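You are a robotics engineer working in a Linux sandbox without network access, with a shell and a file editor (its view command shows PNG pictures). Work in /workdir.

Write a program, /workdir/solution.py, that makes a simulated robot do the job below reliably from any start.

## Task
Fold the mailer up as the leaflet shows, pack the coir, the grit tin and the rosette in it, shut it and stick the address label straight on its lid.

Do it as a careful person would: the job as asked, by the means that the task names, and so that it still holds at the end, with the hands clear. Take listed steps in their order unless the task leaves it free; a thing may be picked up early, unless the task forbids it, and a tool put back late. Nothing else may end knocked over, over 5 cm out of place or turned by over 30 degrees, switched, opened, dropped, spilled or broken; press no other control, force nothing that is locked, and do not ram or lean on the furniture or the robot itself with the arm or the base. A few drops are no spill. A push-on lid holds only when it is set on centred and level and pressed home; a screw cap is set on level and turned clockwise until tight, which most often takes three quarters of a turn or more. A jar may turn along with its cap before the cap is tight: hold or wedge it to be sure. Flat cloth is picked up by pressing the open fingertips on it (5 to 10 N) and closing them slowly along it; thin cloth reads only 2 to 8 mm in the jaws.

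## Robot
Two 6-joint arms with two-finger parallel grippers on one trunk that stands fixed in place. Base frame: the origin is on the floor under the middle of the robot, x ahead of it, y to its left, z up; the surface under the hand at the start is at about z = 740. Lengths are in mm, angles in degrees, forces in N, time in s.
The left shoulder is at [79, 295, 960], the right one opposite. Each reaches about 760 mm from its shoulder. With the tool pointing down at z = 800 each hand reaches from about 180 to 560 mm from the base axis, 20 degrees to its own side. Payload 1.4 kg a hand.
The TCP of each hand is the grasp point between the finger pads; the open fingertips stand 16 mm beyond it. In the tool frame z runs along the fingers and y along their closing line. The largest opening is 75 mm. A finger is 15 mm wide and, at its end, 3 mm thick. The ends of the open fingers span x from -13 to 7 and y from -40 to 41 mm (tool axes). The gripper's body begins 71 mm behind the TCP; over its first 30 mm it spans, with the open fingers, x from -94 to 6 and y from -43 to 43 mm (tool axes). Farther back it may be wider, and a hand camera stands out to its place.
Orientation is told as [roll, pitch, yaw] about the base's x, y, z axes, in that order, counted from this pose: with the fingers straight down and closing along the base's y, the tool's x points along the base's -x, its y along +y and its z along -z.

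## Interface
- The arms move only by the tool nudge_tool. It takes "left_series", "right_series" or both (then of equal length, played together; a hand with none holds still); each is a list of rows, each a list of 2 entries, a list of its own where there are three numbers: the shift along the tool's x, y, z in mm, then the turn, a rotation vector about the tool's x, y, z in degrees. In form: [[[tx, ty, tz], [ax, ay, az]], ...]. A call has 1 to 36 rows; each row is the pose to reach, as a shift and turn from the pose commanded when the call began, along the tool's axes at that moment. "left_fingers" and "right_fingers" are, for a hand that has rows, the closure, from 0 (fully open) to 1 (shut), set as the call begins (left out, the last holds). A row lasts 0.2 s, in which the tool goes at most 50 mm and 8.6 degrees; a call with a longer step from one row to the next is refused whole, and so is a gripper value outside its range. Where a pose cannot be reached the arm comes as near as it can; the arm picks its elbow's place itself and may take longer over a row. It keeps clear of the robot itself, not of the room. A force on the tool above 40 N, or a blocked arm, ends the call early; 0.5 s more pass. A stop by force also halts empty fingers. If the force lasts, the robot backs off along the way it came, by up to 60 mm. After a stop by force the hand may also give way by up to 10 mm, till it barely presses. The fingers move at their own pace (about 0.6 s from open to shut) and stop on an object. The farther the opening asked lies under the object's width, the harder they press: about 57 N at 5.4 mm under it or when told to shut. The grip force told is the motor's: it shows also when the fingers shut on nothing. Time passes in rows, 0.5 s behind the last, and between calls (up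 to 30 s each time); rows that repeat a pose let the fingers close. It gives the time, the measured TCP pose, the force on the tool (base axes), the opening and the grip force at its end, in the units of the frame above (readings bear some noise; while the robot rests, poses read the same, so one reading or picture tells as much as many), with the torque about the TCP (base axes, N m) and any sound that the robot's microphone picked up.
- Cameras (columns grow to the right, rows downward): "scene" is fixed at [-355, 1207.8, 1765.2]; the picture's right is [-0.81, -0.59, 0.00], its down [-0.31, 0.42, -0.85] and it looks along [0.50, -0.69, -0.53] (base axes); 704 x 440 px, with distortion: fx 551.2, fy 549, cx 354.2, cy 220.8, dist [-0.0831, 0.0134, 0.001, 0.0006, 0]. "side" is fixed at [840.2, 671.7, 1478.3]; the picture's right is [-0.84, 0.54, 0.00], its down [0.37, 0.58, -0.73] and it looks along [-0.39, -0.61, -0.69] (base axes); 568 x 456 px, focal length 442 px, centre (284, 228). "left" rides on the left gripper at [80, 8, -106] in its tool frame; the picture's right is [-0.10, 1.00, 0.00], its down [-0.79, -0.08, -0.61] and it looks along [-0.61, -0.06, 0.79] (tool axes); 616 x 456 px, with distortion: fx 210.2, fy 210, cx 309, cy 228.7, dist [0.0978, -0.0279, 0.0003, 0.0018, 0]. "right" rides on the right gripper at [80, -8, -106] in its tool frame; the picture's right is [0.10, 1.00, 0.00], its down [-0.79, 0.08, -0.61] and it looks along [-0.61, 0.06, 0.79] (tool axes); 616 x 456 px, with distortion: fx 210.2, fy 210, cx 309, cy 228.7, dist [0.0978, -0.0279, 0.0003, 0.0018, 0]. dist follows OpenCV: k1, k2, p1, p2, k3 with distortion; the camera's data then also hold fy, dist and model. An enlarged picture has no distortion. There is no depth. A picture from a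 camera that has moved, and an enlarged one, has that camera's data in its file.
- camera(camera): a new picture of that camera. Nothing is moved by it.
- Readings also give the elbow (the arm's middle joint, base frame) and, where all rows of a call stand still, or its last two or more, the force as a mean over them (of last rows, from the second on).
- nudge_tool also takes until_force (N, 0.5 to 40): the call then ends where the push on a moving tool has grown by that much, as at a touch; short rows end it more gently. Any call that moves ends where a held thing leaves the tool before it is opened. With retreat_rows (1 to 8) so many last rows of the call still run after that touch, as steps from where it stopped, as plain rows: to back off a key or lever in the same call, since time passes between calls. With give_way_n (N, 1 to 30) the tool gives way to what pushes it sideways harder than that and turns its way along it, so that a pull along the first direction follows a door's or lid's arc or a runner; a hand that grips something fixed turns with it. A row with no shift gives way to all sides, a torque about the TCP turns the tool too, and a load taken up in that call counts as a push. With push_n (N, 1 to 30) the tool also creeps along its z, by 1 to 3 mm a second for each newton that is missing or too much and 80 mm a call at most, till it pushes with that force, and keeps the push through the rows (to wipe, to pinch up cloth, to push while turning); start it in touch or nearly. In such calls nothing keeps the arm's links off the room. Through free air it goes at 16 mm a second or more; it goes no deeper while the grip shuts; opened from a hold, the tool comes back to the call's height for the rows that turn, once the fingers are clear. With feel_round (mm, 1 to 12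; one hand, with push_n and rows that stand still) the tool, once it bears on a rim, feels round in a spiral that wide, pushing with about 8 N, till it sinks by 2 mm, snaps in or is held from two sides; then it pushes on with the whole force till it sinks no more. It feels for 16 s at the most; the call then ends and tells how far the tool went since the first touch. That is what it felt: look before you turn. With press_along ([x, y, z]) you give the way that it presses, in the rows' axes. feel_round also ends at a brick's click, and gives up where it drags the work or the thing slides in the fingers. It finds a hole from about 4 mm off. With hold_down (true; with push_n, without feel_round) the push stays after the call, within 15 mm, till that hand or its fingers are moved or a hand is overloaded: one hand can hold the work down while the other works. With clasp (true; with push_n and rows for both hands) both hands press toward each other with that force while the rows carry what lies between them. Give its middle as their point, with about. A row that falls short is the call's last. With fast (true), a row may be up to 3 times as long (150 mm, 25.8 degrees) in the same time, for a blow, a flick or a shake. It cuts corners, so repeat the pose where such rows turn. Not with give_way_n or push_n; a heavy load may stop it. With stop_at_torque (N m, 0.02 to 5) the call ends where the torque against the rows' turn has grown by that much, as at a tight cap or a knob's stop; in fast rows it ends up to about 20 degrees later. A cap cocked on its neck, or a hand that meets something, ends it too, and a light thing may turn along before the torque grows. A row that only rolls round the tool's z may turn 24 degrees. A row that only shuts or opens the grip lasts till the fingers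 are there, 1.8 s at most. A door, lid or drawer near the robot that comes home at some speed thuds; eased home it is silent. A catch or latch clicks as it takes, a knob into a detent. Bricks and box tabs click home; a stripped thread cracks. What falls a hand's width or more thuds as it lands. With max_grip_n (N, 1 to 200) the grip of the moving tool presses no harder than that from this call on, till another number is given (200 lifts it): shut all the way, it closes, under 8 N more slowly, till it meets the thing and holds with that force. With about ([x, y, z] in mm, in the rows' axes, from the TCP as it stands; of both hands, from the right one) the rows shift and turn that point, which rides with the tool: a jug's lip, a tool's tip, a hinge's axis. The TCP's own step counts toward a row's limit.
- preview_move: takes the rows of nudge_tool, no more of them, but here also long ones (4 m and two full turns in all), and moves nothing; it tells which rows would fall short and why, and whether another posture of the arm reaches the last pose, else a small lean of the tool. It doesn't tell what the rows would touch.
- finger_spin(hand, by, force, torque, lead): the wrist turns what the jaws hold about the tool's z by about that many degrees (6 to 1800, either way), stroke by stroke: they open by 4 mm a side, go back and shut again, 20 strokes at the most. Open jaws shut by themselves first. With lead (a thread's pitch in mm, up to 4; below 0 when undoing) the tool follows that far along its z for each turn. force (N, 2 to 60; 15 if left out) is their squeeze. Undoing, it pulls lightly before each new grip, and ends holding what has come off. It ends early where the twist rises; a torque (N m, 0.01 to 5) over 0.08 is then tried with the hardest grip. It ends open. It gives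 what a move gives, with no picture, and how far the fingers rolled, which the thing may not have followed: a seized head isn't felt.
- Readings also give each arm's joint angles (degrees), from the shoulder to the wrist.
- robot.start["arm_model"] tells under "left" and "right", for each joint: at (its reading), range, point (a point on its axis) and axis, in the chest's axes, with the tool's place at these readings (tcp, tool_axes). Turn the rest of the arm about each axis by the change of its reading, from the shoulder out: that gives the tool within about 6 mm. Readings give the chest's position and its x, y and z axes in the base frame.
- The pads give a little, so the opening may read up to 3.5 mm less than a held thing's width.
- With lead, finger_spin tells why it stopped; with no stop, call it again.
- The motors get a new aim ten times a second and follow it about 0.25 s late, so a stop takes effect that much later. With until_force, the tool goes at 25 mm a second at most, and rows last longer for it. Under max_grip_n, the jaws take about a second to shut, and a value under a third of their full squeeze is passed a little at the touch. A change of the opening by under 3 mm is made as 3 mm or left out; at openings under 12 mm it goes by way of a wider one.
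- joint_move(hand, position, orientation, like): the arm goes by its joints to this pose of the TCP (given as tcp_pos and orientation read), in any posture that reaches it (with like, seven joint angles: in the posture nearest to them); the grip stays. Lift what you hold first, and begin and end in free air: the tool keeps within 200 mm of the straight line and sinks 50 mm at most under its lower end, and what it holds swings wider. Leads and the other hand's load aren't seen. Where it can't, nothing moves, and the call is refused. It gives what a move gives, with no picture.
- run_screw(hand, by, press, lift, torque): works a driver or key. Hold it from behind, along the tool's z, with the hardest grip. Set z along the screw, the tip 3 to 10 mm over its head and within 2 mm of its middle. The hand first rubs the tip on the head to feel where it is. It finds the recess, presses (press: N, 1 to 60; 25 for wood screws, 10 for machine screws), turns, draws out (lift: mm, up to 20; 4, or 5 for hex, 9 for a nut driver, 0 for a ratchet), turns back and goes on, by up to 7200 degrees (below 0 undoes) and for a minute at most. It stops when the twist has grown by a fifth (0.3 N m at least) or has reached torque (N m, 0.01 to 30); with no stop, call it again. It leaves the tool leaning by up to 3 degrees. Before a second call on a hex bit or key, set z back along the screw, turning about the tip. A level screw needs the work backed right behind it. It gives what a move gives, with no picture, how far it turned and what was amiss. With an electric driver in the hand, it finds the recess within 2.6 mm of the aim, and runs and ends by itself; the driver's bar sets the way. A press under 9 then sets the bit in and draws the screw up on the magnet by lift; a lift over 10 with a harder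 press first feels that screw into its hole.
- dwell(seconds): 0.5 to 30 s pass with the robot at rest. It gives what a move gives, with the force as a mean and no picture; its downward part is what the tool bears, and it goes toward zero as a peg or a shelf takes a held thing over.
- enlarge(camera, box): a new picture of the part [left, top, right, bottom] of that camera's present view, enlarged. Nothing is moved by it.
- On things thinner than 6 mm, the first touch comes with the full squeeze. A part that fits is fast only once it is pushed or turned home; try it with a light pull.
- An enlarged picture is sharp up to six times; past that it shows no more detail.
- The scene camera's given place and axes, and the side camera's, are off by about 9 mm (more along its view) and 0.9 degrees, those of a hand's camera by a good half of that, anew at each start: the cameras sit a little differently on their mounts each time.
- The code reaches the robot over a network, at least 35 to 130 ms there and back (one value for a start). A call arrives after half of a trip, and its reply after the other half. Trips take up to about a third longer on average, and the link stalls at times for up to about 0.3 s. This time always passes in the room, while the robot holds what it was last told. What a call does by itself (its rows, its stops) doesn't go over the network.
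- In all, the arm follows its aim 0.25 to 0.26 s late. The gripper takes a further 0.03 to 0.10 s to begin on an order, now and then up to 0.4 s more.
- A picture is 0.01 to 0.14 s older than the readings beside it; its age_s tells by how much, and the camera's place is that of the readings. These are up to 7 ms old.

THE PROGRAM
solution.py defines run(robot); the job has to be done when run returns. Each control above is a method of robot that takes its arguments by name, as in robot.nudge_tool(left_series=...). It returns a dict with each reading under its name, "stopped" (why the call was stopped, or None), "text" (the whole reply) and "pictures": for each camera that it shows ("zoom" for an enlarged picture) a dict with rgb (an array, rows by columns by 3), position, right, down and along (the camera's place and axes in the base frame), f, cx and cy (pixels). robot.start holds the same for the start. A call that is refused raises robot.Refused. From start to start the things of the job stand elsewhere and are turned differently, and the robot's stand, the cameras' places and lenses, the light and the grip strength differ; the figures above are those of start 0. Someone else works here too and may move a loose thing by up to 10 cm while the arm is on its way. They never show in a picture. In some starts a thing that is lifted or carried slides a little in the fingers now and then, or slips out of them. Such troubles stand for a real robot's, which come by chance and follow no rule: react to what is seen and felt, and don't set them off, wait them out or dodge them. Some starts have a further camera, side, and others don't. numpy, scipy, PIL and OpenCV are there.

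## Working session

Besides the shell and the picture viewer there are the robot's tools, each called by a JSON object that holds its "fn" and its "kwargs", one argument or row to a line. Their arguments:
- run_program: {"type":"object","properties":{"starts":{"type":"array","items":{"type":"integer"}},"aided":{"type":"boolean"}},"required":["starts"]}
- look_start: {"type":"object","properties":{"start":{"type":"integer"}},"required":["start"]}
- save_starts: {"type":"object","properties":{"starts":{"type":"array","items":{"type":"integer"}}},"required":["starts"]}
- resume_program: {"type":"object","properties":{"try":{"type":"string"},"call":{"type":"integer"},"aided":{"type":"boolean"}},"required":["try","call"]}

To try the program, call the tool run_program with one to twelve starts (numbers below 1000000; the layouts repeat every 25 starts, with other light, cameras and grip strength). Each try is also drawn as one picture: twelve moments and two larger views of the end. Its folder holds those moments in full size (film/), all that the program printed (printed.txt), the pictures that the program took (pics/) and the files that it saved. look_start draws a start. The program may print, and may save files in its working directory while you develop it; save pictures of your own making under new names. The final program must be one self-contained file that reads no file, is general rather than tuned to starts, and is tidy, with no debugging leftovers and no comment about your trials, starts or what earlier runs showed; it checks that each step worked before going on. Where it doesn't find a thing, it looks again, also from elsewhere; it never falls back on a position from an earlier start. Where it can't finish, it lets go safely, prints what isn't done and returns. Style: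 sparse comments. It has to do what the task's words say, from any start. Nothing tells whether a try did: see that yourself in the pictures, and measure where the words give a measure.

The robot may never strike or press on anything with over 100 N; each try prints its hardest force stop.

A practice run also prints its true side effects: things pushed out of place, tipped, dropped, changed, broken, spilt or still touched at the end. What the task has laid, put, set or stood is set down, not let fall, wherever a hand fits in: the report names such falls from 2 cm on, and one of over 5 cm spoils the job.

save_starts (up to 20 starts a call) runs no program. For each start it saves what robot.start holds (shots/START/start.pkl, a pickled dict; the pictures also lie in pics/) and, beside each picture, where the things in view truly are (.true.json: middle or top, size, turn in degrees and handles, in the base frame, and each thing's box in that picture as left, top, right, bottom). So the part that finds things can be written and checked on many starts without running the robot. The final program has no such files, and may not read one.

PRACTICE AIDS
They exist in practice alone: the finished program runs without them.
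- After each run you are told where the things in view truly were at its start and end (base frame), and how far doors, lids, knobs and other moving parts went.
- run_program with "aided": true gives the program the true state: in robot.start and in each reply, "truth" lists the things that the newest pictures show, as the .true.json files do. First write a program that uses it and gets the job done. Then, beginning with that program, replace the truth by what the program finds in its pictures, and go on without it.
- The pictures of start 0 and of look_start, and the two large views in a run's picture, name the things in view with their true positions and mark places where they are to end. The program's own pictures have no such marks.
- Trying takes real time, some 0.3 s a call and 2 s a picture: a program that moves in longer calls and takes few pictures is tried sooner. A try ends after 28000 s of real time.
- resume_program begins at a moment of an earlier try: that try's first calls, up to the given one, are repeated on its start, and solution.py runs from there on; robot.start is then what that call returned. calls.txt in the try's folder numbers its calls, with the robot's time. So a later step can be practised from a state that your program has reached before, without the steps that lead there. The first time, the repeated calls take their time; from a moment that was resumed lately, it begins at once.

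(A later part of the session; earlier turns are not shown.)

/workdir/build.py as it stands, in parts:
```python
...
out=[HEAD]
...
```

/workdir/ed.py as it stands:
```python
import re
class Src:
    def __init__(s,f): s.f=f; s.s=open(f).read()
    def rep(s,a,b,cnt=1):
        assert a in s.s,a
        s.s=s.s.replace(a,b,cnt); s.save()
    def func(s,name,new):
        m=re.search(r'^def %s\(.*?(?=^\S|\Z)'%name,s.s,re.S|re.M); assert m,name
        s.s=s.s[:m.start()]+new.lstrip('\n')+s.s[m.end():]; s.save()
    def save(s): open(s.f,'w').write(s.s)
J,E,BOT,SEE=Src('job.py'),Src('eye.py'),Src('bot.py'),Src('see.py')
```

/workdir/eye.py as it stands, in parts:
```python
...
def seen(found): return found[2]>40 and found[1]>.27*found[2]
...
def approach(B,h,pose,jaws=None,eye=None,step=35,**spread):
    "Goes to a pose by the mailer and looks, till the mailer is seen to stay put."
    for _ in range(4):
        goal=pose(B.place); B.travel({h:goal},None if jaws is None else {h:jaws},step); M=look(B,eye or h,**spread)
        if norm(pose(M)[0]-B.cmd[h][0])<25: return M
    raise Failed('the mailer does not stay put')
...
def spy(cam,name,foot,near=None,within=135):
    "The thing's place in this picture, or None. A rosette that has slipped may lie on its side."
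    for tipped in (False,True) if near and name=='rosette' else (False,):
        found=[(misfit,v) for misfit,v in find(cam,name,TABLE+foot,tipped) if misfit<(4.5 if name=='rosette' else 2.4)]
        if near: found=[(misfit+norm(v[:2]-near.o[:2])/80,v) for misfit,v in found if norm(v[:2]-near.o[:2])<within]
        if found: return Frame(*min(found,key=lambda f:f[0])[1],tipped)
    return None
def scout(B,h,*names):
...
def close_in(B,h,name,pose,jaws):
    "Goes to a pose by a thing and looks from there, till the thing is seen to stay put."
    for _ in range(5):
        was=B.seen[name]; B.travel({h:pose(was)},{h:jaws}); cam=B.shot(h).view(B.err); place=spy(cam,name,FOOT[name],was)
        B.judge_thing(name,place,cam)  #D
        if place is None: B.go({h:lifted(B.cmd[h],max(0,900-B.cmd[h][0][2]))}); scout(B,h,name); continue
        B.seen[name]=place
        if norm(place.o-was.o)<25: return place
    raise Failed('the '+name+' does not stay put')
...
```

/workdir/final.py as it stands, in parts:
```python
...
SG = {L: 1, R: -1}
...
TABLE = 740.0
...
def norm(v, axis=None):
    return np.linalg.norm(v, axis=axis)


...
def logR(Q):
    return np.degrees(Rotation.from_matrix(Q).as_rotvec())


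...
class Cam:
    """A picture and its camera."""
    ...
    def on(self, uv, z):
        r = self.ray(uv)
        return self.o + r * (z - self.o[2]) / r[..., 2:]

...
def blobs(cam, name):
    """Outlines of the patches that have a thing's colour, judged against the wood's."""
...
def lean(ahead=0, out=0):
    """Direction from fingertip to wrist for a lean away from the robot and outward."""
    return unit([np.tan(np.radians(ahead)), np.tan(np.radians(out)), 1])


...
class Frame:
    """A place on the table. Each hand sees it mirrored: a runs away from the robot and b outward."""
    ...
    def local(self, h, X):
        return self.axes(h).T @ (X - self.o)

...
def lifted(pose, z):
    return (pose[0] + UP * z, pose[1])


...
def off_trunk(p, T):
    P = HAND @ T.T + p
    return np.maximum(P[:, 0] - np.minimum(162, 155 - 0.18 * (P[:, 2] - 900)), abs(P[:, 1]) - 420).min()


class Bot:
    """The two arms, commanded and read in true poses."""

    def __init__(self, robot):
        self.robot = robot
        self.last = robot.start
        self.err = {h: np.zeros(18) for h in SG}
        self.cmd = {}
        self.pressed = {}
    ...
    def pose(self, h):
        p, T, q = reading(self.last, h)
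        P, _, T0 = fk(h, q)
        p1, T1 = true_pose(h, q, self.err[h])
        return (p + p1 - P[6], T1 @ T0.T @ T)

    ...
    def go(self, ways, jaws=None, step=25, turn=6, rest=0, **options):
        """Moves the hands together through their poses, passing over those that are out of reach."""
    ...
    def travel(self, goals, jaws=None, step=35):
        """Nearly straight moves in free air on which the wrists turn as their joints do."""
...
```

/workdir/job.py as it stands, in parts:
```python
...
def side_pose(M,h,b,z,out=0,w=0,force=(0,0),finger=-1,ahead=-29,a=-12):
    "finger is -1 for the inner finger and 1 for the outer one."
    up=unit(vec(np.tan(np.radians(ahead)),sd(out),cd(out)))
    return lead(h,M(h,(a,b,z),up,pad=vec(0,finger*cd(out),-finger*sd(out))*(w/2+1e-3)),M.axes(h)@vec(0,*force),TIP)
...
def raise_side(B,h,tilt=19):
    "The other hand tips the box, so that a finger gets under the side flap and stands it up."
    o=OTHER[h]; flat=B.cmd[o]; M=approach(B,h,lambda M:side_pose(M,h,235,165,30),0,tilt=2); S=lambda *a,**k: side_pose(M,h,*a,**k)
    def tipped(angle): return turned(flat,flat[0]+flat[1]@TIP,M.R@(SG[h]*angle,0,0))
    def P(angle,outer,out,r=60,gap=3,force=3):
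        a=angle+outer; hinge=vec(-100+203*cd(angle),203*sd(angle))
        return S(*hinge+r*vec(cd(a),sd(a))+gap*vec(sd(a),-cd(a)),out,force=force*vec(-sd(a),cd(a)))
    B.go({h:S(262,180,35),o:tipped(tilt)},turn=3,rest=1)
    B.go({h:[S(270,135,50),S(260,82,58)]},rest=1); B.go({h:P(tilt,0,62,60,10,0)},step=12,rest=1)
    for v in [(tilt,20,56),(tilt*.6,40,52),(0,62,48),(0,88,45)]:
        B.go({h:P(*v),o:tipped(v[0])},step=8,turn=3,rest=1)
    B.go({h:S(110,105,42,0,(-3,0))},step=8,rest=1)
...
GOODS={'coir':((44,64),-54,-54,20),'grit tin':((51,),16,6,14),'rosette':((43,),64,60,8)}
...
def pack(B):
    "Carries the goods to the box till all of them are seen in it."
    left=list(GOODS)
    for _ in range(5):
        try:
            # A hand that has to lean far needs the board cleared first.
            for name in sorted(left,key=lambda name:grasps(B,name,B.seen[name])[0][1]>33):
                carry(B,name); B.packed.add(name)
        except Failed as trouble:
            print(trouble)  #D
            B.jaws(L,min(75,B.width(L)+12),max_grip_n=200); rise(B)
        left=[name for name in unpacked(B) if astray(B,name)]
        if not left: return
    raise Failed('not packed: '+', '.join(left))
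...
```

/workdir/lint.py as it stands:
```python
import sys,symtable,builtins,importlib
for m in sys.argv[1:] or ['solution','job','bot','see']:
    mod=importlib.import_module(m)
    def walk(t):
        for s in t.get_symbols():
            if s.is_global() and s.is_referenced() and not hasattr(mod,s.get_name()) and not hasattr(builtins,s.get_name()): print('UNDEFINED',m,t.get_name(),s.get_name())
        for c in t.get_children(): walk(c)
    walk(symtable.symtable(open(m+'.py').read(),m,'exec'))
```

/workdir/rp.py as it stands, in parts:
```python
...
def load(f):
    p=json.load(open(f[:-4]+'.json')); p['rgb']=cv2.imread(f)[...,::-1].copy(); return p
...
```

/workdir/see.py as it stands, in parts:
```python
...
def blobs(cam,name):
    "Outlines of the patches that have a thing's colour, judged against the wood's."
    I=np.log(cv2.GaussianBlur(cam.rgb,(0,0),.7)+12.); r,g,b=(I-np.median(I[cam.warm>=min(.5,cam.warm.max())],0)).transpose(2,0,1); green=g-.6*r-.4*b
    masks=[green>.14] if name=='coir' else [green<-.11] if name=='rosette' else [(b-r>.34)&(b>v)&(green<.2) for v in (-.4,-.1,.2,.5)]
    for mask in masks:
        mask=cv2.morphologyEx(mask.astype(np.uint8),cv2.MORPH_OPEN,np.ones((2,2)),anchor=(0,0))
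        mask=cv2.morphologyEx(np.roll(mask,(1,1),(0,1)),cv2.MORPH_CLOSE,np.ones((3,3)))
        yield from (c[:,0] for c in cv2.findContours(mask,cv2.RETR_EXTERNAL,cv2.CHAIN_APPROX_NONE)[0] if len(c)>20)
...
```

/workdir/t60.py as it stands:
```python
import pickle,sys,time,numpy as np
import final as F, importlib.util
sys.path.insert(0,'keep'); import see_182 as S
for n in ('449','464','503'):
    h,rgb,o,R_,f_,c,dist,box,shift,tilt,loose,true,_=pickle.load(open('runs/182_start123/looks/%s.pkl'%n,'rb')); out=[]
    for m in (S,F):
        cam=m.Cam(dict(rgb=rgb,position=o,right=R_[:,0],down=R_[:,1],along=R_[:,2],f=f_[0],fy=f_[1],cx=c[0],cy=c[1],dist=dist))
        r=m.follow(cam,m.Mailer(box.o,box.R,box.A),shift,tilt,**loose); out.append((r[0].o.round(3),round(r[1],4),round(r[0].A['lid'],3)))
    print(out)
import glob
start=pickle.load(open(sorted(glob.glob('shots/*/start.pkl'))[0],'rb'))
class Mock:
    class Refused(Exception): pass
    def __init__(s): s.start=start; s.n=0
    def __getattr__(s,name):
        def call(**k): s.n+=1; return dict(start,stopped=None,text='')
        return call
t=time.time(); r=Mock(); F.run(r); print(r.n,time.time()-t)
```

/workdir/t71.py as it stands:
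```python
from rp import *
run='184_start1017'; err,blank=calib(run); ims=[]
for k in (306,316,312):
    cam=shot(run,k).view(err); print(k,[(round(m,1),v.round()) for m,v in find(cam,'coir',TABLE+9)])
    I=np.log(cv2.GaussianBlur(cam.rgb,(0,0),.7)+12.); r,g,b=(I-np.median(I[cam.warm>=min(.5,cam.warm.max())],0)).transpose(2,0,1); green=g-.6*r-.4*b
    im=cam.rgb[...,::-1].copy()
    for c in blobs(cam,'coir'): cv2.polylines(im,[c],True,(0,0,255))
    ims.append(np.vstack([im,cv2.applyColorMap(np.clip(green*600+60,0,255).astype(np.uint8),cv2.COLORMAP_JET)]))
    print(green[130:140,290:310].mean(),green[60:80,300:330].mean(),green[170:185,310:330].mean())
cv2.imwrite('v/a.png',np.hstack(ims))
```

View /workdir/v/a.png

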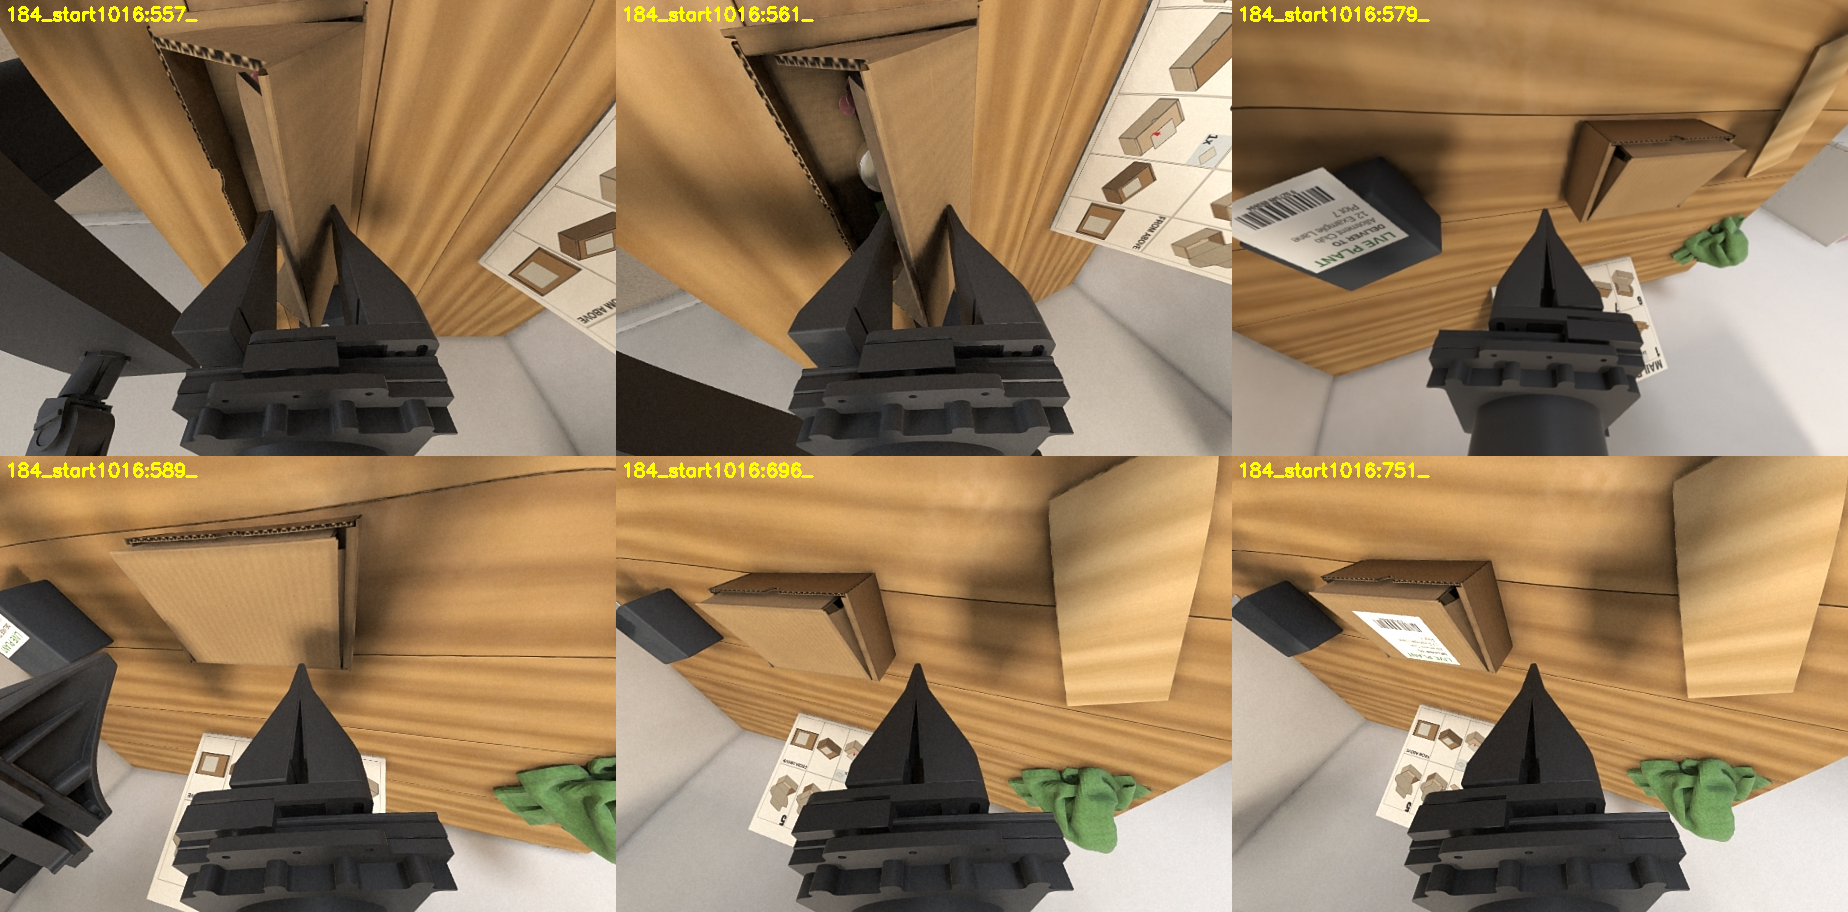

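```bash
cd /workdir && cat > e3.py <<'E'
from ed import *
SEE.rep("masks=[green>.14] if name=='coir'","masks=[green>.14,green>.08] if name=='coir'")
E.rep('''    for _ in range(5):
        was=B.seen[name]; B.travel({h:pose(was)}''','''    confirmed=False
    for _ in range(5):
        was=B.seen[name]; B.travel({h:pose(was)}''')
E.rep('''        if place is None: B.go({h:lifted(B.cmd[h],max(0,900-B.cmd[h][0][2]))}); scout(B,h,name); continue
''','''        if place is None and confirmed: return was
        if place is None:
            B.go({h:lifted(B.cmd[h],max(0,900-B.cmd[h][0][2]))}); scout(B,h,name); confirmed=norm(B.seen[name].o-was.o)<12; continue
''')
BOT.rep('''class Bot:''','''def forward(pose,gap=16):
    "The pose, moved ahead if the hand would come near the trunk."
    return pose[0]+(max(0,gap-off_trunk(*pose)),0,0),pose[1]
class Bot:''')
E.func('lookout','''
def lookout(M,h): return forward(Frame(*M.o[:2],np.clip(M.yaw*SG[h],-8,16)*SG[h])(h,(-55,215,170),lean(-8,20)),14)
''')
J.rep("M=approach(B,h,lambda M:side_pose(M,h,235,165,30),0,tilt=2); S=lambda *a,**k: side_pose(M,h,*a,**k)","M=approach(B,h,lambda M:side_pose(M,h,235,165,30),0,tilt=2); S=lambda *a,**k: forward(side_pose(M,h,*a,**k))")
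E
python3 e3.py; cat > t73.py <<'E'
import sys,glob,pickle,re
from job import *
for r in sorted(glob.glob('runs/18[012]_*'))[int(sys.argv[1])::2]:
    try: t=open(r+'/log.txt').read()
    except Exception: continue
    m=re.findall(r'^(\d+) unpacked:\d+ LOOK.*\n(\d+) SPY coir',t,re.M) or re.findall(r'^(\d+) \w+:\d+ LOOK.*\n(\d+) SPY coir.*\n\d+ SPY grit tin.*\n\d+ SPY ros',t,re.M)
    if not m: continue
    k0,k=map(int,m[-1]); true=pickle.load(open(r+'/looks/%03d.pkl'%k0,'rb'))[-2]; M=Frame(*true.o[:2],logR(true.R)[2]); out=[]
    for name in GOODS:
        _,rgb,o,Rr,f,c,dist,X=pickle.load(open(r+'/looks/%03d%s.pkl'%(k,name[0]),'rb'))
        cam=Cam(dict(rgb=rgb,position=o,right=Rr[:,0],down=Rr[:,1],along=Rr[:,2],f=f[0],fy=f[1],cx=c[0],cy=c[1],dist=dist))
        F=spy(cam,name,3,M,90); out.append('%s %4.0f %4.0f seen %s'%(name[0],*M.local(L,X)[:2],F and '%4.0f'%M.local(L,F.o)[1]))
        if name=='coir':
            e=[((cam.on(b,TABLE+25)-M.o)@M.R)[:,:2] for b in blobs(cam,name)]; e=[v for v in e if abs(v[:,0].mean())<55 and abs(v[:,1].mean()+54)<35 and len(v)>60]
            out.append('edge '+' '.join('%.0f'%(v[:,1].min()+32) for v in e))
    print(r[5:],' | '.join(out),flush=True)
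E
(python3 t73.py 0 > o0.txt &  python3 t73.py 1 > o1.txt; wait); cat o0.txt o1.txt | sort; python3 t71.py | head -3
```

```text
180_start51 c   -5  -51 seen  -56 | edge -57 -58 | g   -2    6 seen    3 | r   -7   56 seen   53
180_start53 c   -0  -44 seen  -47 | edge -49 -49 | g   -0   21 seen   19 | r    2   68 seen   66
180_start60 c   -1  -50 seen  -51 | edge -52 -53 | g    2   49 seen   49 | r  -72  372 seen None
180_start61 c   -4  -48 seen  -52 | edge -53 -54 | g   -1    9 seen    7 | r   -2   65 seen   62
180_start65 c   -5  -58 seen  -62 | edge -63 -64 | g   -1   15 seen   13 | r   -3   67 seen   65
180_start67 c -190  274 seen None | edge  | g -107  292 seen None | r  -26  306 seen None
180_start68 c   -3  -56 seen  -58 | edge -59 -60 | g    0    6 seen    6 | r   -4   64 seen   64
180_start69 c   -2  -53 seen  -56 | edge -57 -58 | g   -3    9 seen None | r   -3   57 seen   57
180_start71 c    1  -53 seen  -56 | edge -57 -57 | g    3    5 seen    3 | r    2   58 seen   54
180_start77 c   -3  -43 seen  -45 | edge -46 -47 | g   -2   15 seen   13 | r   -5   63 seen   60
180_start82 c   -8  -54 seen  -58 | edge -59 -59 | g   -4   11 seen    9 | r   -5   65 seen   64
180_start87 c    2  -55 seen  -58 | edge -60 -60 | g   -3   22 seen   20 | r   -1   65 seen   62
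181_start28 c   -5  -46 seen  -50 | edge -51 -52 | g   -6   12 seen    9 | r   -2   58 seen   55
181_start36 c   -2  -45 seen  -48 | edge -49 -50 | g   -0   12 seen   10 | r   -2   64 seen   61
181_start40 c   -4  -54 seen  -58 | edge -58 -59 | g   -2    7 seen    4 | r   -7   59 seen   57
181_start42 c   -2  -55 seen  -58 | edge -60 -62 | g    0    6 seen    6 | r    2   56 seen   54
181_start75 c   -3  -49 seen  -54 | edge -55 -56 | g   -3    8 seen    5 | r   -5   62 seen   59
181_start79 c   -4  -45 seen  -49 | edge -49 -50 | g   -1   16 seen   14 | r   27  430 seen None
181_start80 c   -3  -53 seen  -56 | edge -57 -58 | g    2   11 seen   10 | r    1   62 seen   62
181_start81 c   -1  -49 seen  -52 | edge -53 -53 | g    0   11 seen None | r   -1   64 seen   60
181_start95 c   -4  -47 seen  -49 | edge -49 -49 | g   -1   11 seen   10 | r   -6   64 seen   60
182_start101 c   -4  -50 seen  -54 | edge -55 -56 | g    1    7 seen    5 | r   -8   58 seen   56
182_start102 c   -2  -48 seen  -52 | edge -53 -53 | g   -1   10 seen    7 | r   -5   65 seen   61
182_start106 c   -1  -49 seen  -50 | edge -51 -52 | g    3   12 seen   10 | r   -0   63 seen   59
182_start108 c   -5  -59 seen  -65 | edge -66 -67 | g   -2    6 seen    3 | r   -0   58 seen   55
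182_start109 c    3  -56 seen  -58 | edge -59 -60 | g    3    7 seen    6 | r    2   62 seen   61
182_start110 c   -5  -44 seen  -48 | edge -49 -50 | g   -4   18 seen   15 | r   -3   64 seen   60
182_start113 c   -5  -46 seen  -52 | edge -52 -53 | g   -4   11 seen    7 | r   -5   62 seen   59
182_start116 c   -4  -52 seen  -57 | edge -58 -58 | g    0    8 seen    4 | r   -4   61 seen   59
182_start123 c   -6  -56 seen  -61 | edge -62 -63 | g   -2    8 seen    4 | r   -9   63 seen   60
182_start124 c   -2  -37 seen  -37 | edge -27 -28 | g    6   11 seen None | r   -0   64 seen   63
182_start79 c   -5  -43 seen  -48 | edge -48 -49 | g   -1   15 seen   11 | r   -6   63 seen   60
306 [(np.float64(0.7), array([216., 289., -79.])), (np.float64(5.5), array([215., 295., -71.]))]
0.19950845160822311 0.015975534419547622 0.10262440603520338
316 [(np.float64(0.8), array([216., 288., -79.]))]
```

```bash
cd /workdir && grep -n "GOODS" job.py && sed -n '/^def put/,/^def fold_flaps/p' job.py
```

```text
352:    y=np.clip(min([B.seen[name].o[1] for name in GOODS if B.seen[name].o[0]>420],default=400)-320,-35,10); T=Frame(402+y/4,y,0)
356:GOODS={'coir':((44,64),-54,-54,20),'grit tin':((51,),16,6,14),'rosette':((43,),64,60,8)}
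366:    widths,_,_,least=GOODS[name]; turns=[(turn,widths[0],0) for turn in range(0,360,15)]; M=B.place
399:    _,land,b,least=GOODS[name]; askew=max(0,tilt-least-6); tilt-=askew; low=3+grip+20*sd(askew); P=lambda M,b,z: grasp(M.o+M.R@(0,b,z),M.R[:,1],tilt)
418:    for name in GOODS: B.judge_thing(name,spy(cam,name,3,M,90),cam)  #D
421:        return abs(a)<55 and abs(b-GOODS[name][2])<35 and 400<cv2.contourArea(cv2.convexHull(X.astype(np.float32)))<6000
422:    return [name for name in GOODS if not any(there(name,blob) for blob in blobs(cam,name)) and not spy(cam,name,3,M,90)]
430:    left=list(GOODS)
643:    scout(B,L,*GOODS); scout(B,R,'label'); B.things=obstacles(B)
def put(B,name,tilt,grip):
    "Sets the held thing down in the box, beside those that are there."
    _,land,b,least=GOODS[name]; askew=max(0,tilt-least-6); tilt-=askew; low=3+grip+20*sd(askew); P=lambda M,b,z: grasp(M.o+M.R@(0,b,z),M.R[:,1],tilt)
    aside(B); approach(B,L,lambda M:P(M,land,105),eye=R); B.settle(L); glance(B,L,3); M=B.place
    for dodge in (0,-6,6,-12):
        need(B.width(L)>30,'the '+name+' slipped'); B.go({L:[P(M,land+dodge,30),P(M,land+dodge,low+2)]},step=12,rest=1); high=B.tip(L)[2]-TABLE-low
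        if high<8: break
        B.go({L:P(M,land+dodge,low+high+22)},rest=1)
    need(high<20,'the '+name+' did not go in'); B.go({L:P(M,b+dodge,low)},step=12,rest=1)
    B.jaws(L,min(75,B.width(L)+8),max_grip_n=200); B.go({L:[P(M,b+dodge+10*sd(tilt),25),P(M,b+30*sd(tilt),115)]},step=20)
def rise(B): B.go({L:lifted(B.cmd[L],max(0,860-B.cmd[L][0][2]))}); aside(B)
def carry(B,name):
    "Takes one of the goods to the box, or else back to the board."
    aside(B); home,tilt,grip=fetch(B,name)
    try: put(B,name,tilt,grip)
    except Failed:
        if B.width(L)>30: rise(B); B.travel({L:lifted(home,70)},step=20); B.go({L:home},step=12,rest=1)
        raise
def unpacked(B):
    "The goods whose colour is not seen at their place in the box."
    M=approach(B,L,lambda M:M(L,(-15,20,135),lean(-15,5)),0); cam=B.shot(L).view(B.err)
    for name in GOODS: B.judge_thing(name,spy(cam,name,3,M,90),cam)  #D
    def there(name,blob):
        X=((cam.on(blob,TABLE+24)-M.o)@M.R)[:,:2]; a,b=X.mean(0)
        return abs(a)<55 and abs(b-GOODS[name][2])<35 and 400<cv2.contourArea(cv2.convexHull(X.astype(np.float32)))<6000
    return [name for name in GOODS if not any(there(name,blob) for blob in blobs(cam,name)) and not spy(cam,name,3,M,90)]
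def astray(B,name):
    "Whether a thing that is not seen at its place in the box has still to be packed."
    try: scout(B,L,name)
    except Failed: return name not in B.packed
    return (abs(B.place.local(L,B.seen[name].o)[:2])>(64,100)).any()
def pack(B):
    "Carries the goods to the box till all of them are seen in it."
    left=list(GOODS)
    for _ in range(5):
        try:
            # A hand that has to lean far needs the board cleared first.
            for name in sorted(left,key=lambda name:grasps(B,name,B.seen[name])[0][1]>33):
                carry(B,name); B.packed.add(name)
        except Failed as trouble:
            print(trouble)  #D
            B.jaws(L,min(75,B.width(L)+12),max_grip_n=200); rise(B)
        left=[name for name in unpacked(B) if astray(B,name)]
        if not left: return
    raise Failed('not packed: '+', '.join(left))
def lid_angle(B): return B.box.A['back']+B.box.A['lid']-90
def on_lid(lid,u,v=0):
    "A point u along the lid from its hinge and v off its inner face; lid is counted from upright."
    return vec(64-u*sd(lid)-v*cd(lid),0,70+u*cd(lid)-v*sd(lid))
def hold_front(B,h,b,out):
    P=lambda M,z,a=-63: M(h,(a,b,z),lean(0,out),0)
    M=approach(B,h,lambda M:P(M,120,-80),30); B.go({h:[P(M,85),P(M,45)]},rest=1); B.settle(h); B.jaws(h,0)
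    need(B.width(h)>1,'the front wall was missed')
def leave_front(B,h):
    B.jaws(h,30); B.sync(h); B.shift({h:[B.place.axes(h)@(-z/8,z/3,z) for z in (10,30,50,80,110)]}); B.travel({h:lookout(B.place,h)})
def turn_wing(B,h):
    "Pinches a wing and turns it forward."
    M=B.place; lid=lid_angle(B); wing=max(B.box.A[h+' wing'],-lid/2); P=lambda lid,wing: wing_pose(M,h,90,90+lid,wing,38,72)
    B.travel({h:drawn(P(lid,wing),60)},{h:44}); B.go({h:P(lid,wing)},rest=1); B.jaws(h,0)
    if B.width(h)>1: B.go({h:[P(lid+(8-lid)*k,wing+(104-wing)*k) for k in (.25,.5,.75,1)]+[P(4,80),P(0,56)]},step=12,rest=1)
    B.jaws(h,30); B.leave(h,drawn(B.cmd[h],55))
    B.expect(lid=lid/2+90-B.box.A['back'],**{h+'_wing':45}); review(B,h,0,shift=12,lid=8,**{h+'_wing':22})
def squeeze_wing(B,h):
    "The front finger pushes a wing inward, and the jaws press it onto the lid."
    M=B.place; lid=lid_angle(B); run=on_lid(lid,1)-on_lid(lid,0)
    def P(b,ahead,width,force=0):
        pose=M(h,on_lid(lid,64,ahead-width/2)+(0,b,0),run*sd(24)+(0,cd(24),0),-run)
        return lead(h,pose,M.axes(h)@(0,-force,0),TIP)
    B.travel({h:drawn(P(150,36,60),45)},{h:60}); B.go({h:P(150,36,60)},rest=1); B.settle(h); B.go({h:[P(75,34,60,2),P(54,26,60,2)]},step=10,rest=1)
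    for b,ahead,width in ((49,22,42),(48,19,29),(48,15,19)): B.insist({h:P(b,ahead,width,1)},{h:width},rest=2)
    for b in (62,54,66):
        if B.width(h)>24: B.insist({h:P(b,20,38,1)},{h:B.width(h)+5},rest=1); B.insist({h:P(b,15,19,1)},{h:19-(b-48)/4},rest=2)
    B.insist({h:P(56,28,46)},{h:46}); B.leave(h,[P(105,32,46),drawn(P(130,32,46),50)])
    B.expect(**{h+'_wing':85}); review(B,h,0,shift=12,lid=8,**{h+'_wing':22})
def fold_wing(B,h):
    review(B,h,0,lid=8,**{h+'_wing':8})
    for _ in range(5):
        if B.box.A[h+' wing']<40: turn_wing(B,h)
        elif B.box.A[h+' wing']<78: squeeze_wing(B,h)
    need(B.box.A[h+' wing']>70,'the '+h+' wing does not stay in')
def bring(B,h,T):
    "Tows the box to T while the other hand watches."
    for _ in range(3):
        if off(B.place,T)<12: return
        tow(B,h,T); review(B,OTHER[h],shift=12)
def fold_flaps(B):
```

```bash
cd /workdir && python3 - <<'E'
from ed import *
J.rep("GOODS={'coir':((44,64),-54,-54,20),'grit tin':((51,),16,6,14),'rosette':((43,),64,60,8)}","GOODS={'coir':((44,64),-52,-50,20),'grit tin':((51,),22,7,14),'rosette':((43,),64,60,8)}")
J.rep("""    _,land,b,least=GOODS[name]; askew=""","""    _,land,b,least=GOODS[name]; land=min(land,b+4) if 'rosette' in B.packed else land
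    askew=""")
E
sed -n '/^def put/,/aside/p' job.py; python3 build.py && python3 lint.py job eye bot && diff <(cat keep/final_184.py) final.py | head -150
```

```text
def put(B,name,tilt,grip):
    "Sets the held thing down in the box, beside those that are there."
    _,land,b,least=GOODS[name]; land=min(land,b+4) if 'rosette' in B.packed else land
    askew=max(0,tilt-least-6); tilt-=askew; low=3+grip+20*sd(askew); P=lambda M,b,z: grasp(M.o+M.R@(0,b,z),M.R[:,1],tilt)
    aside(B); approach(B,L,lambda M:P(M,land,105),eye=R); B.settle(L); glance(B,L,3); M=B.place
2521 lines; 0 long
490c490
<     masks = [green > 0.14] if name == 'coir' else [green < -0.11] if name == 'rosette' else [
---
>     masks = [green > 0.14, green > 0.08] if name == 'coir' else [green < -0.11] if name == 'rosette' else [
726a727,731
> def forward(pose, gap=16):
>     """The pose, moved ahead if the hand would come near the trunk."""
>     return (pose[0] + (max(0, gap - off_trunk(*pose)), 0, 0), pose[1])
> 
> 
1026,1027c1031,1032
<     p, T = Frame(*M.o[:2], np.clip(M.yaw * SG[h], -8, 16) * SG[h])(h, (-55, 215, 170), lean(-8, 20))
<     return (p + (max(0, 14 - off_trunk(p, T)), 0, 0), T)
---
>     return forward(Frame(*M.o[:2], np.clip(M.yaw * SG[h], -8, 16) * SG[h])(h, (-55, 215, 170), lean(-8, 20)),
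>                    14)
1128a1134
>     confirmed = False
1133a1140,1141
>         if place is None and confirmed:
>             return was
1136a1145
>             confirmed = norm(B.seen[name].o - was.o) < 12
1686c1695
<     S = lambda *a, **k: side_pose(M, h, *a, **k)
---
>     S = lambda *a, **k: forward(side_pose(M, h, *a, **k))
1877c1886
< GOODS = {'coir': ((44, 64), -54, -54, 20), 'grit tin': ((51,), 16, 6, 14), 'rosette': ((43,), 64, 60, 8)}
---
> GOODS = {'coir': ((44, 64), -52, -50, 20), 'grit tin': ((51,), 22, 7, 14), 'rosette': ((43,), 64, 60, 8)}
1958a1968
>     land = min(land, b + 4) if 'rosette' in B.packed else land
```

```bash
cd /workdir && cp final.py solution.py && for m in job eye bot see kin; do cp $m.py keep/${m}_185.py; done; cp final.py keep/final_185.py; timeout 100 python3 t60.py 2>&1 | tail -15
```

```text
[(array([401.44 ,  12.138, 740.   ]), np.float64(0.575), np.float64(-3.541)), (array([401.44 ,  12.138, 740.   ]), np.float64(0.575), np.float64(-3.541))]
[(array([401.541,  11.136, 740.   ]), np.float64(0.4986), np.float64(45.385)), (array([401.541,  11.136, 740.   ]), np.float64(0.4986), np.float64(45.385))]
[(array([478.71 ,   8.462, 740.   ]), np.float64(0.4218), np.float64(73.095)), (array([478.71 ,   8.462, 740.   ]), np.float64(0.4218), np.float64(73.095))]
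finding the things: not found: grit tin, rosette
finding the things: not found: grit tin, rosette
finding the things: not found: grit tin, rosette
not done: finding the things; raising the back wall; the front wall, the ears and the first side wall; the second side wall; setting the box down; packing; shutting the box; sticking the label on; pressing the label down
189 37.56176042556763
```

{"fn": "run_program", "kwargs": {
  "starts": [1021,1022,1023,1024,1025,1026,1027,1028,1030,1041,1042,1043]
}}

```text
start 1021: the program ran to its end; ended at 989 s after 593 calls; force stops 2, the hardest at 54 N; side effects: none; picture: runs/185_start1021/film.png
truly, at the start (base frame, mm): mailer middle [349.0, -58.0, 741.0], turned -99.0 degrees; coir middle [463.0, 429.0, 760.0], turned -41.0 degrees; mailer inside top [353.0, -59.0, 743.0], turned -99.0 degrees; grit tin middle [407.0, 365.0, 760.0], turned -41.0 degrees; rosette middle [351.0, 303.0, 766.0], turned -41.0 degrees; address label middle [378.0, -398.0, 815.0], turned -93.0 degrees; mailer left inner wall middle [382.0, 152.0, 741.0], turned to 0.0 degrees (shut 90.0, open 0.0); mailer front wall middle [252.0, -43.0, 741.0], turned to 0.0 degrees (shut 90.0, open 0.0); mailer left wall top middle [376.0, 115.0, 741.0], turned to 0.0 degrees (shut 90.0, open 0.0); mailer right outer wall middle [327.0, -195.0, 741.0], turned to 0.0 degrees (shut 90.0, open 0.0); mailer right front ear middle [232.0, -170.0, 741.0], turned to -0.0 degrees (shut 90.0, open 0.0); mailer left outer wall middle [370.0, 78.0, 741.0], turned to 0.0 degrees (shut 90.0, open 0.0); mailer back wall middle [446.0, -74.0, 741.0], turned to -0.0 degrees (shut 90.0, open 0.0); mailer right wall top middle [321.0, -232.0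, 741.0], turned to 0.0 degrees (shut 90.0, open 0.0); mailer left front ear middle [273.0, 84.0, 741.0], turned to -0.0 degrees (shut 90.0, open 0.0); mailer right back ear middle [424.0, -201.0, 741.0], turned to 0.0 degrees (shut 90.0, open 0.0)
truly, at the end (base frame, mm): mailer middle [426.0, -14.0, 741.0], turned -78.0 degrees; coir middle [430.0, -62.0, 754.0], turned -79.0 degrees; mailer inside top [430.0, -13.0, 743.0], turned -78.0 degrees; grit tin middle [426.0, 0.0, 754.0], turned -72.0 degrees; rosette middle [409.0, 52.0, 760.0], turned -41.0 degrees; address label middle [426.0, -13.0, 810.0], turned -78.0 degrees; mailer left wall top middle [406.0, 84.0, 811.0], turned to 82.1 degrees (shut 90.0, open 0.0); mailer right wall top middle [446.0, -112.0, 811.0], turned to 75.9 degrees (shut 90.0, open 0.0); mailer left front ear middle [371.0, 77.0, 775.0], turned to 89.6 degrees (shut 90.0, open 0.0); mailer right front ear middle [411.0, -119.0, 775.0], turned to 89.6 degrees (shut 90.0, open 0.0); mailer left outer wall middle [405.0, 87.0, 776.0], turned to 89.7 degrees (shut 90.0, open 0.0); mailer left lid wing middle [408.0, 76.0, 782.0], turned to 89.2 degrees (shut 90.0, open 0.0); mailer left inner wall middle [406.0, 80.0, 777.0], turned to 97.2 degrees (shut 90.0, open 0.0); mailer right outer wall middle [446.0, -116.0, 776.0], turned to 89.8 degrees (shut 90.0, open 0.0); mailer right lid wing middle [445.0, -105.0, 782.0], turned to 89.2 degrees (shut 90.0, open 0.0); mailer right inner wall middle [445.0, -109.0, 778.0], turned to 103.3 degrees (shut 90.0, open 0.0)
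truly, parts that move: mailer left inner wall turns from 90 (shut) to 0 (open) degrees: 0 at the start, -0.8 to 111.8 on the way, 97.2 at the end; mailer front wall turns from 90 (shut) to 0 (open) degrees: 0 at the start, 0 to 90.7 on the way, 89.3 at the end; mailer left wall top turns from 90 (shut) to 0 (open) degrees: 0 at the start, -0.9 to 99.2 on the way, 82.1 at the end; mailer right outer wall turns from 90 (shut) to 0 (open) degrees: 0 at the start, 0 to 90.4 on the way, 89.8 at the end; mailer right front ear turns from 90 (shut) to 0 (open) degrees: -0 at the start, -1.2 to 172 on the way, 89.6 at the end; mailer left outer wall turns from 90 (shut) to 0 (open) degrees: 0 at the start, -0.3 to 90.4 on the way, 89.7 at the end; mailer back wall turns from 90 (shut) to 0 (open) degrees: -0 at the start, -0.5 to 162.6 on the way, 91 at the end; mailer right wall top turns from 90 (shut) to 0 (open) degrees: 0 at the start, -1.6 to 79.8 on the way, 75.9 at the end

start 1022: the program ran to its end; ended at 1095 s after 649 calls; force stops 0; side effects: none; picture: runs/185_start1022/film.png
truly, at the start (base frame, mm): mailer middle [338.0, 28.0, 741.0], turned -108.0 degrees; coir middle [506.0, 367.0, 760.0], turned -89.0 degrees; mailer inside top [342.0, 27.0, 743.0], turned -108.0 degrees; grit tin middle [421.0, 365.0, 760.0], turned -89.0 degrees; rosette middle [337.0, 365.0, 766.0], turned -89.0 degrees; address label middle [390.0, -333.0, 815.0], turned -112.0 degrees; mailer left front ear middle [286.0, 181.0, 741.0], turned to -0.0 degrees (shut 90.0, open 0.0); mailer left wall top middle [393.0, 196.0, 741.0], turned to 0.0 degrees (shut 90.0, open 0.0); mailer left inner wall middle [405.0, 231.0, 741.0], turned to 0.0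 degrees (shut 90.0, open 0.0); mailer left outer wall middle [381.0, 160.0, 741.0], turned to 0.0 degrees (shut 90.0, open 0.0); mailer right outer wall middle [296.0, -103.0, 741.0], turned to 0.0 degrees (shut 90.0, open 0.0); mailer right front ear middle [206.0, -64.0, 741.0], turned to -0.0 degrees (shut 90.0, open 0.0); mailer front wall middle [245.0, 59.0, 741.0], turned to 0.0 degrees (shut 90.0, open 0.0); mailer right wall top middle [284.0, -139.0, 741.0], turned to 0.0 degrees (shut 90.0, open 0.0); goods board middle [421.0, 365.0, 744.0], turned -89.0 degrees; mailer right inner wall middle [272.0, -174.0, 741.0], turned to 0.0 degrees (shut 90.0, open 0.0)
truly, at the end (base frame, mm): mailer middle [414.0, 17.0, 741.0], turned -72.0 degrees; coir middle [430.0, -39.0, 754.0], turned -73.0 degrees; mailer inside top [418.0, 18.0, 743.0], turned -72.0 degrees; grit tin middle [412.0, 29.0, 754.0], turned -133.0 degrees; rosette middle [392.0, 80.0, 760.0], turned -103.0 degrees; address label middle [410.0, 19.0, 810.0], turned -72.0 degrees; mailer left wall top middle [383.0, 112.0, 811.0], turned to 81.0 degrees (shut 90.0, open 0.0); mailer right wall top middle [444.0, -78.0, 811.0], turned to 77.8 degrees (shut 90.0, open 0.0); mailer left front ear middle [349.0, 102.0, 775.0], turned to 89.6 degrees (shut 90.0, open 0.0); mailer left outer wall middle [382.0, 116.0, 776.0], turned to 89.7 degrees (shut 90.0, open 0.0); mailer left lid wing middle [386.0, 105.0, 783.0], turned to 89.2 degrees (shut 90.0, open 0.0); mailer left inner wall middle [384.0, 109.0, 778.0], turned to 98.3 degrees (shut 90.0, open 0.0); mailer right outer wall middle [445.0, -82.0, 776.0], turned to 89.7 degrees (shut 90.0, open 0.0); mailer right lid wing middle [442.0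, -71.0, 783.0], turned to 89.2 degrees (shut 90.0, open 0.0); label feeder middle [424.0, -347.0, 777.0], turned -112.0 degrees; mailer right inner wall middle [443.0, -75.0, 778.0], turned to 101.5 degrees (shut 90.0, open 0.0)
truly, parts that move: mailer left front ear turns from 90 (shut) to 0 (open) degrees: -0 at the start, -0 to 172 on the way, 89.6 at the end; mailer left wall top turns from 90 (shut) to 0 (open) degrees: 0 at the start, -0.1 to 98.4 on the way, 81 at the end; mailer left inner wall turns from 90 (shut) to 0 (open) degrees: 0 at the start, -0.3 to 110.8 on the way, 98.3 at the end; mailer left outer wall turns from 90 (shut) to 0 (open) degrees: 0 at the start, -0.2 to 90.4 on the way, 89.7 at the end; mailer right outer wall turns from 90 (shut) to 0 (open) degrees: 0 at the start, 0 to 90.4 on the way, 89.7 at the end; mailer right front ear turns from 90 (shut) to 0 (open) degrees: -0 at the start, -1.4 to 166 on the way, 89.6 at the end; mailer front wall turns from 90 (shut) to 0 (open) degrees: 0 at the start, 0 to 90.7 on the way, 89.3 at the end; mailer right wall top turns from 90 (shut) to 0 (open) degrees: 0 at the start, 0 to 83.7 on the way, 77.8 at the end

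start 1023: the program ran to its end; ended at 1023 s after 608 calls; force stops 0; side effects: none; picture: runs/185_start1023/film.png
truly, at the start (base frame, mm): mailer middle [417.0, 39.0, 741.0], turned -61.0 degrees; coir middle [313.0, 474.0, 760.0], turned 58.0 degrees; mailer inside top [420.0, 41.0, 743.0], turned -61.0 degrees; grit tin middle [385.0, 429.0, 760.0], turned 58.0 degrees; rosette middle [455.0, 385.0, 766.0], turned 58.0 degrees; address label middle [451.0, -321.0, 815.0], turned -100.0 degrees; mailer left inner wall middle [313.0, 226.0, 741.0], turned to 0.0 degrees (shut 90.0, open 0.0); mailer left wall top middle [331.0, 193.0, 741.0], turned to 0.0 degrees (shut 90.0, open 0.0); mailer left outer wall middle [350.0, 160.0, 741.0], turned to 0.0 degrees (shut 90.0, open 0.0); mailer left back ear middle [439.0, 199.0, 741.0], turned to 0.0 degrees (shut 90.0, open 0.0); goods board middle [385.0, 429.0, 744.0], turned 58.0 degrees; label feeder middle [487.0, -327.0, 777.0], turned -100.0 degrees; mailer left lid wing middle [531.0, 237.0, 741.0], turned to 0.0 degrees (shut 90.0, open 0.0); mailer left front ear middle [269.0, 105.0, 741.0], turned to -0.0 degrees (shut 90.0, open 0.0); mailer back wall middle [503.0, 87.0, 741.0], turned to -0.0 degrees (shut 90.0, open 0.0); mailer right front ear middle [394.0, -121.0, 741.0], turned to -0.0 degrees (shut 90.0, open 0.0)
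truly, at the end (base frame, mm): mailer middle [413.0, 35.0, 741.0], turned -80.0 degrees; coir middle [416.0, -18.0, 754.0], turned -80.0 degrees; mailer inside top [417.0, 36.0, 743.0], turned -80.0 degrees; grit tin middle [408.0, 39.0, 754.0], turned 7.0 degrees; rosette middle [393.0, 96.0, 760.0], turned 38.0 degrees; address label middle [414.0, 35.0, 810.0], turned -81.0 degrees; mailer right wall top middle [429.0, -63.0, 811.0], turned to 76.6 degrees (shut 90.0, open 0.0); mailer left wall top middle [396.0, 134.0, 811.0], turned to 81.9 degrees (shut 90.0, open 0.0); mailer right front ear middle [394.0, -69.0, 775.0], turned to 89.6 degrees (shut 90.0, open 0.0); mailer left front ear middle [361.0, 128.0, 775.0], turned to 89.6 degrees (shut 90.0, open 0.0); mailer right outer wall middle [430.0, -67.0, 776.0], turned to 89.7 degrees (shut 90.0, open 0.0); mailer left outer wall middle [395.0, 137.0, 776.0], turned to 89.7 degrees (shut 90.0, open 0.0); mailer right lid wing middle [429.0, -56.0, 782.0], turned to 89.2 degrees (shut 90.0, open 0.0); mailer right inner wall middle [429.0, -60.0, 778.0], turned to 102.6 degrees (shut 90.0, open 0.0); mailer left lid wing middle [398.0, 126.0, 782.0], turned to 89.2 degrees (shut 90.0, open 0.0); mailer left inner wall middle [397.0, 130.0, 777.0], turned to 97.4 degrees (shut 90.0, open 0.0)
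truly, parts that move: mailer left inner wall turns from 90 (shut) to 0 (open) degrees: 0 at the start, 0 to 110.2 on the way, 97.4 at the end; mailer left wall top turns from 90 (shut) to 0 (open) degrees: 0 at the start, 0 to 99.2 on the way, 81.9 at the end; mailer left outer wall turns from 90 (shut) to 0 (open) degrees: 0 at the start, -0.1 to 90.4 on the way, 89.7 at the end; mailer left back ear turns from 90 (shut) to 0 (open) degrees: 0 at the start, -78.8 to 172 on the way, 89.6 at the end; mailer left lid wing turns from 90 (shut) to 0 (open) degrees: 0 at the start, -12.2 to 161 on the way, 89.2 at the end; mailer left front ear turns from 90 (shut) to 0 (open) degrees: -0 at the start, -0 to 172 on the way, 89.6 at the end; mailer back wall turns from 90 (shut) to 0 (open) degrees: -0 at the start, -0.2 to 163 on the way, 91 at the end; mailer right front ear turns from 90 (shut) to 0 (open) degrees: -0 at the start, -1.5 to 168.3 on the way, 89.6 at the end

start 1024: the program ran to its end; ended at 1476 s after 877 calls; force stops 1, the hardest at 40 N; side effects: none; picture: runs/185_start1024/film.png
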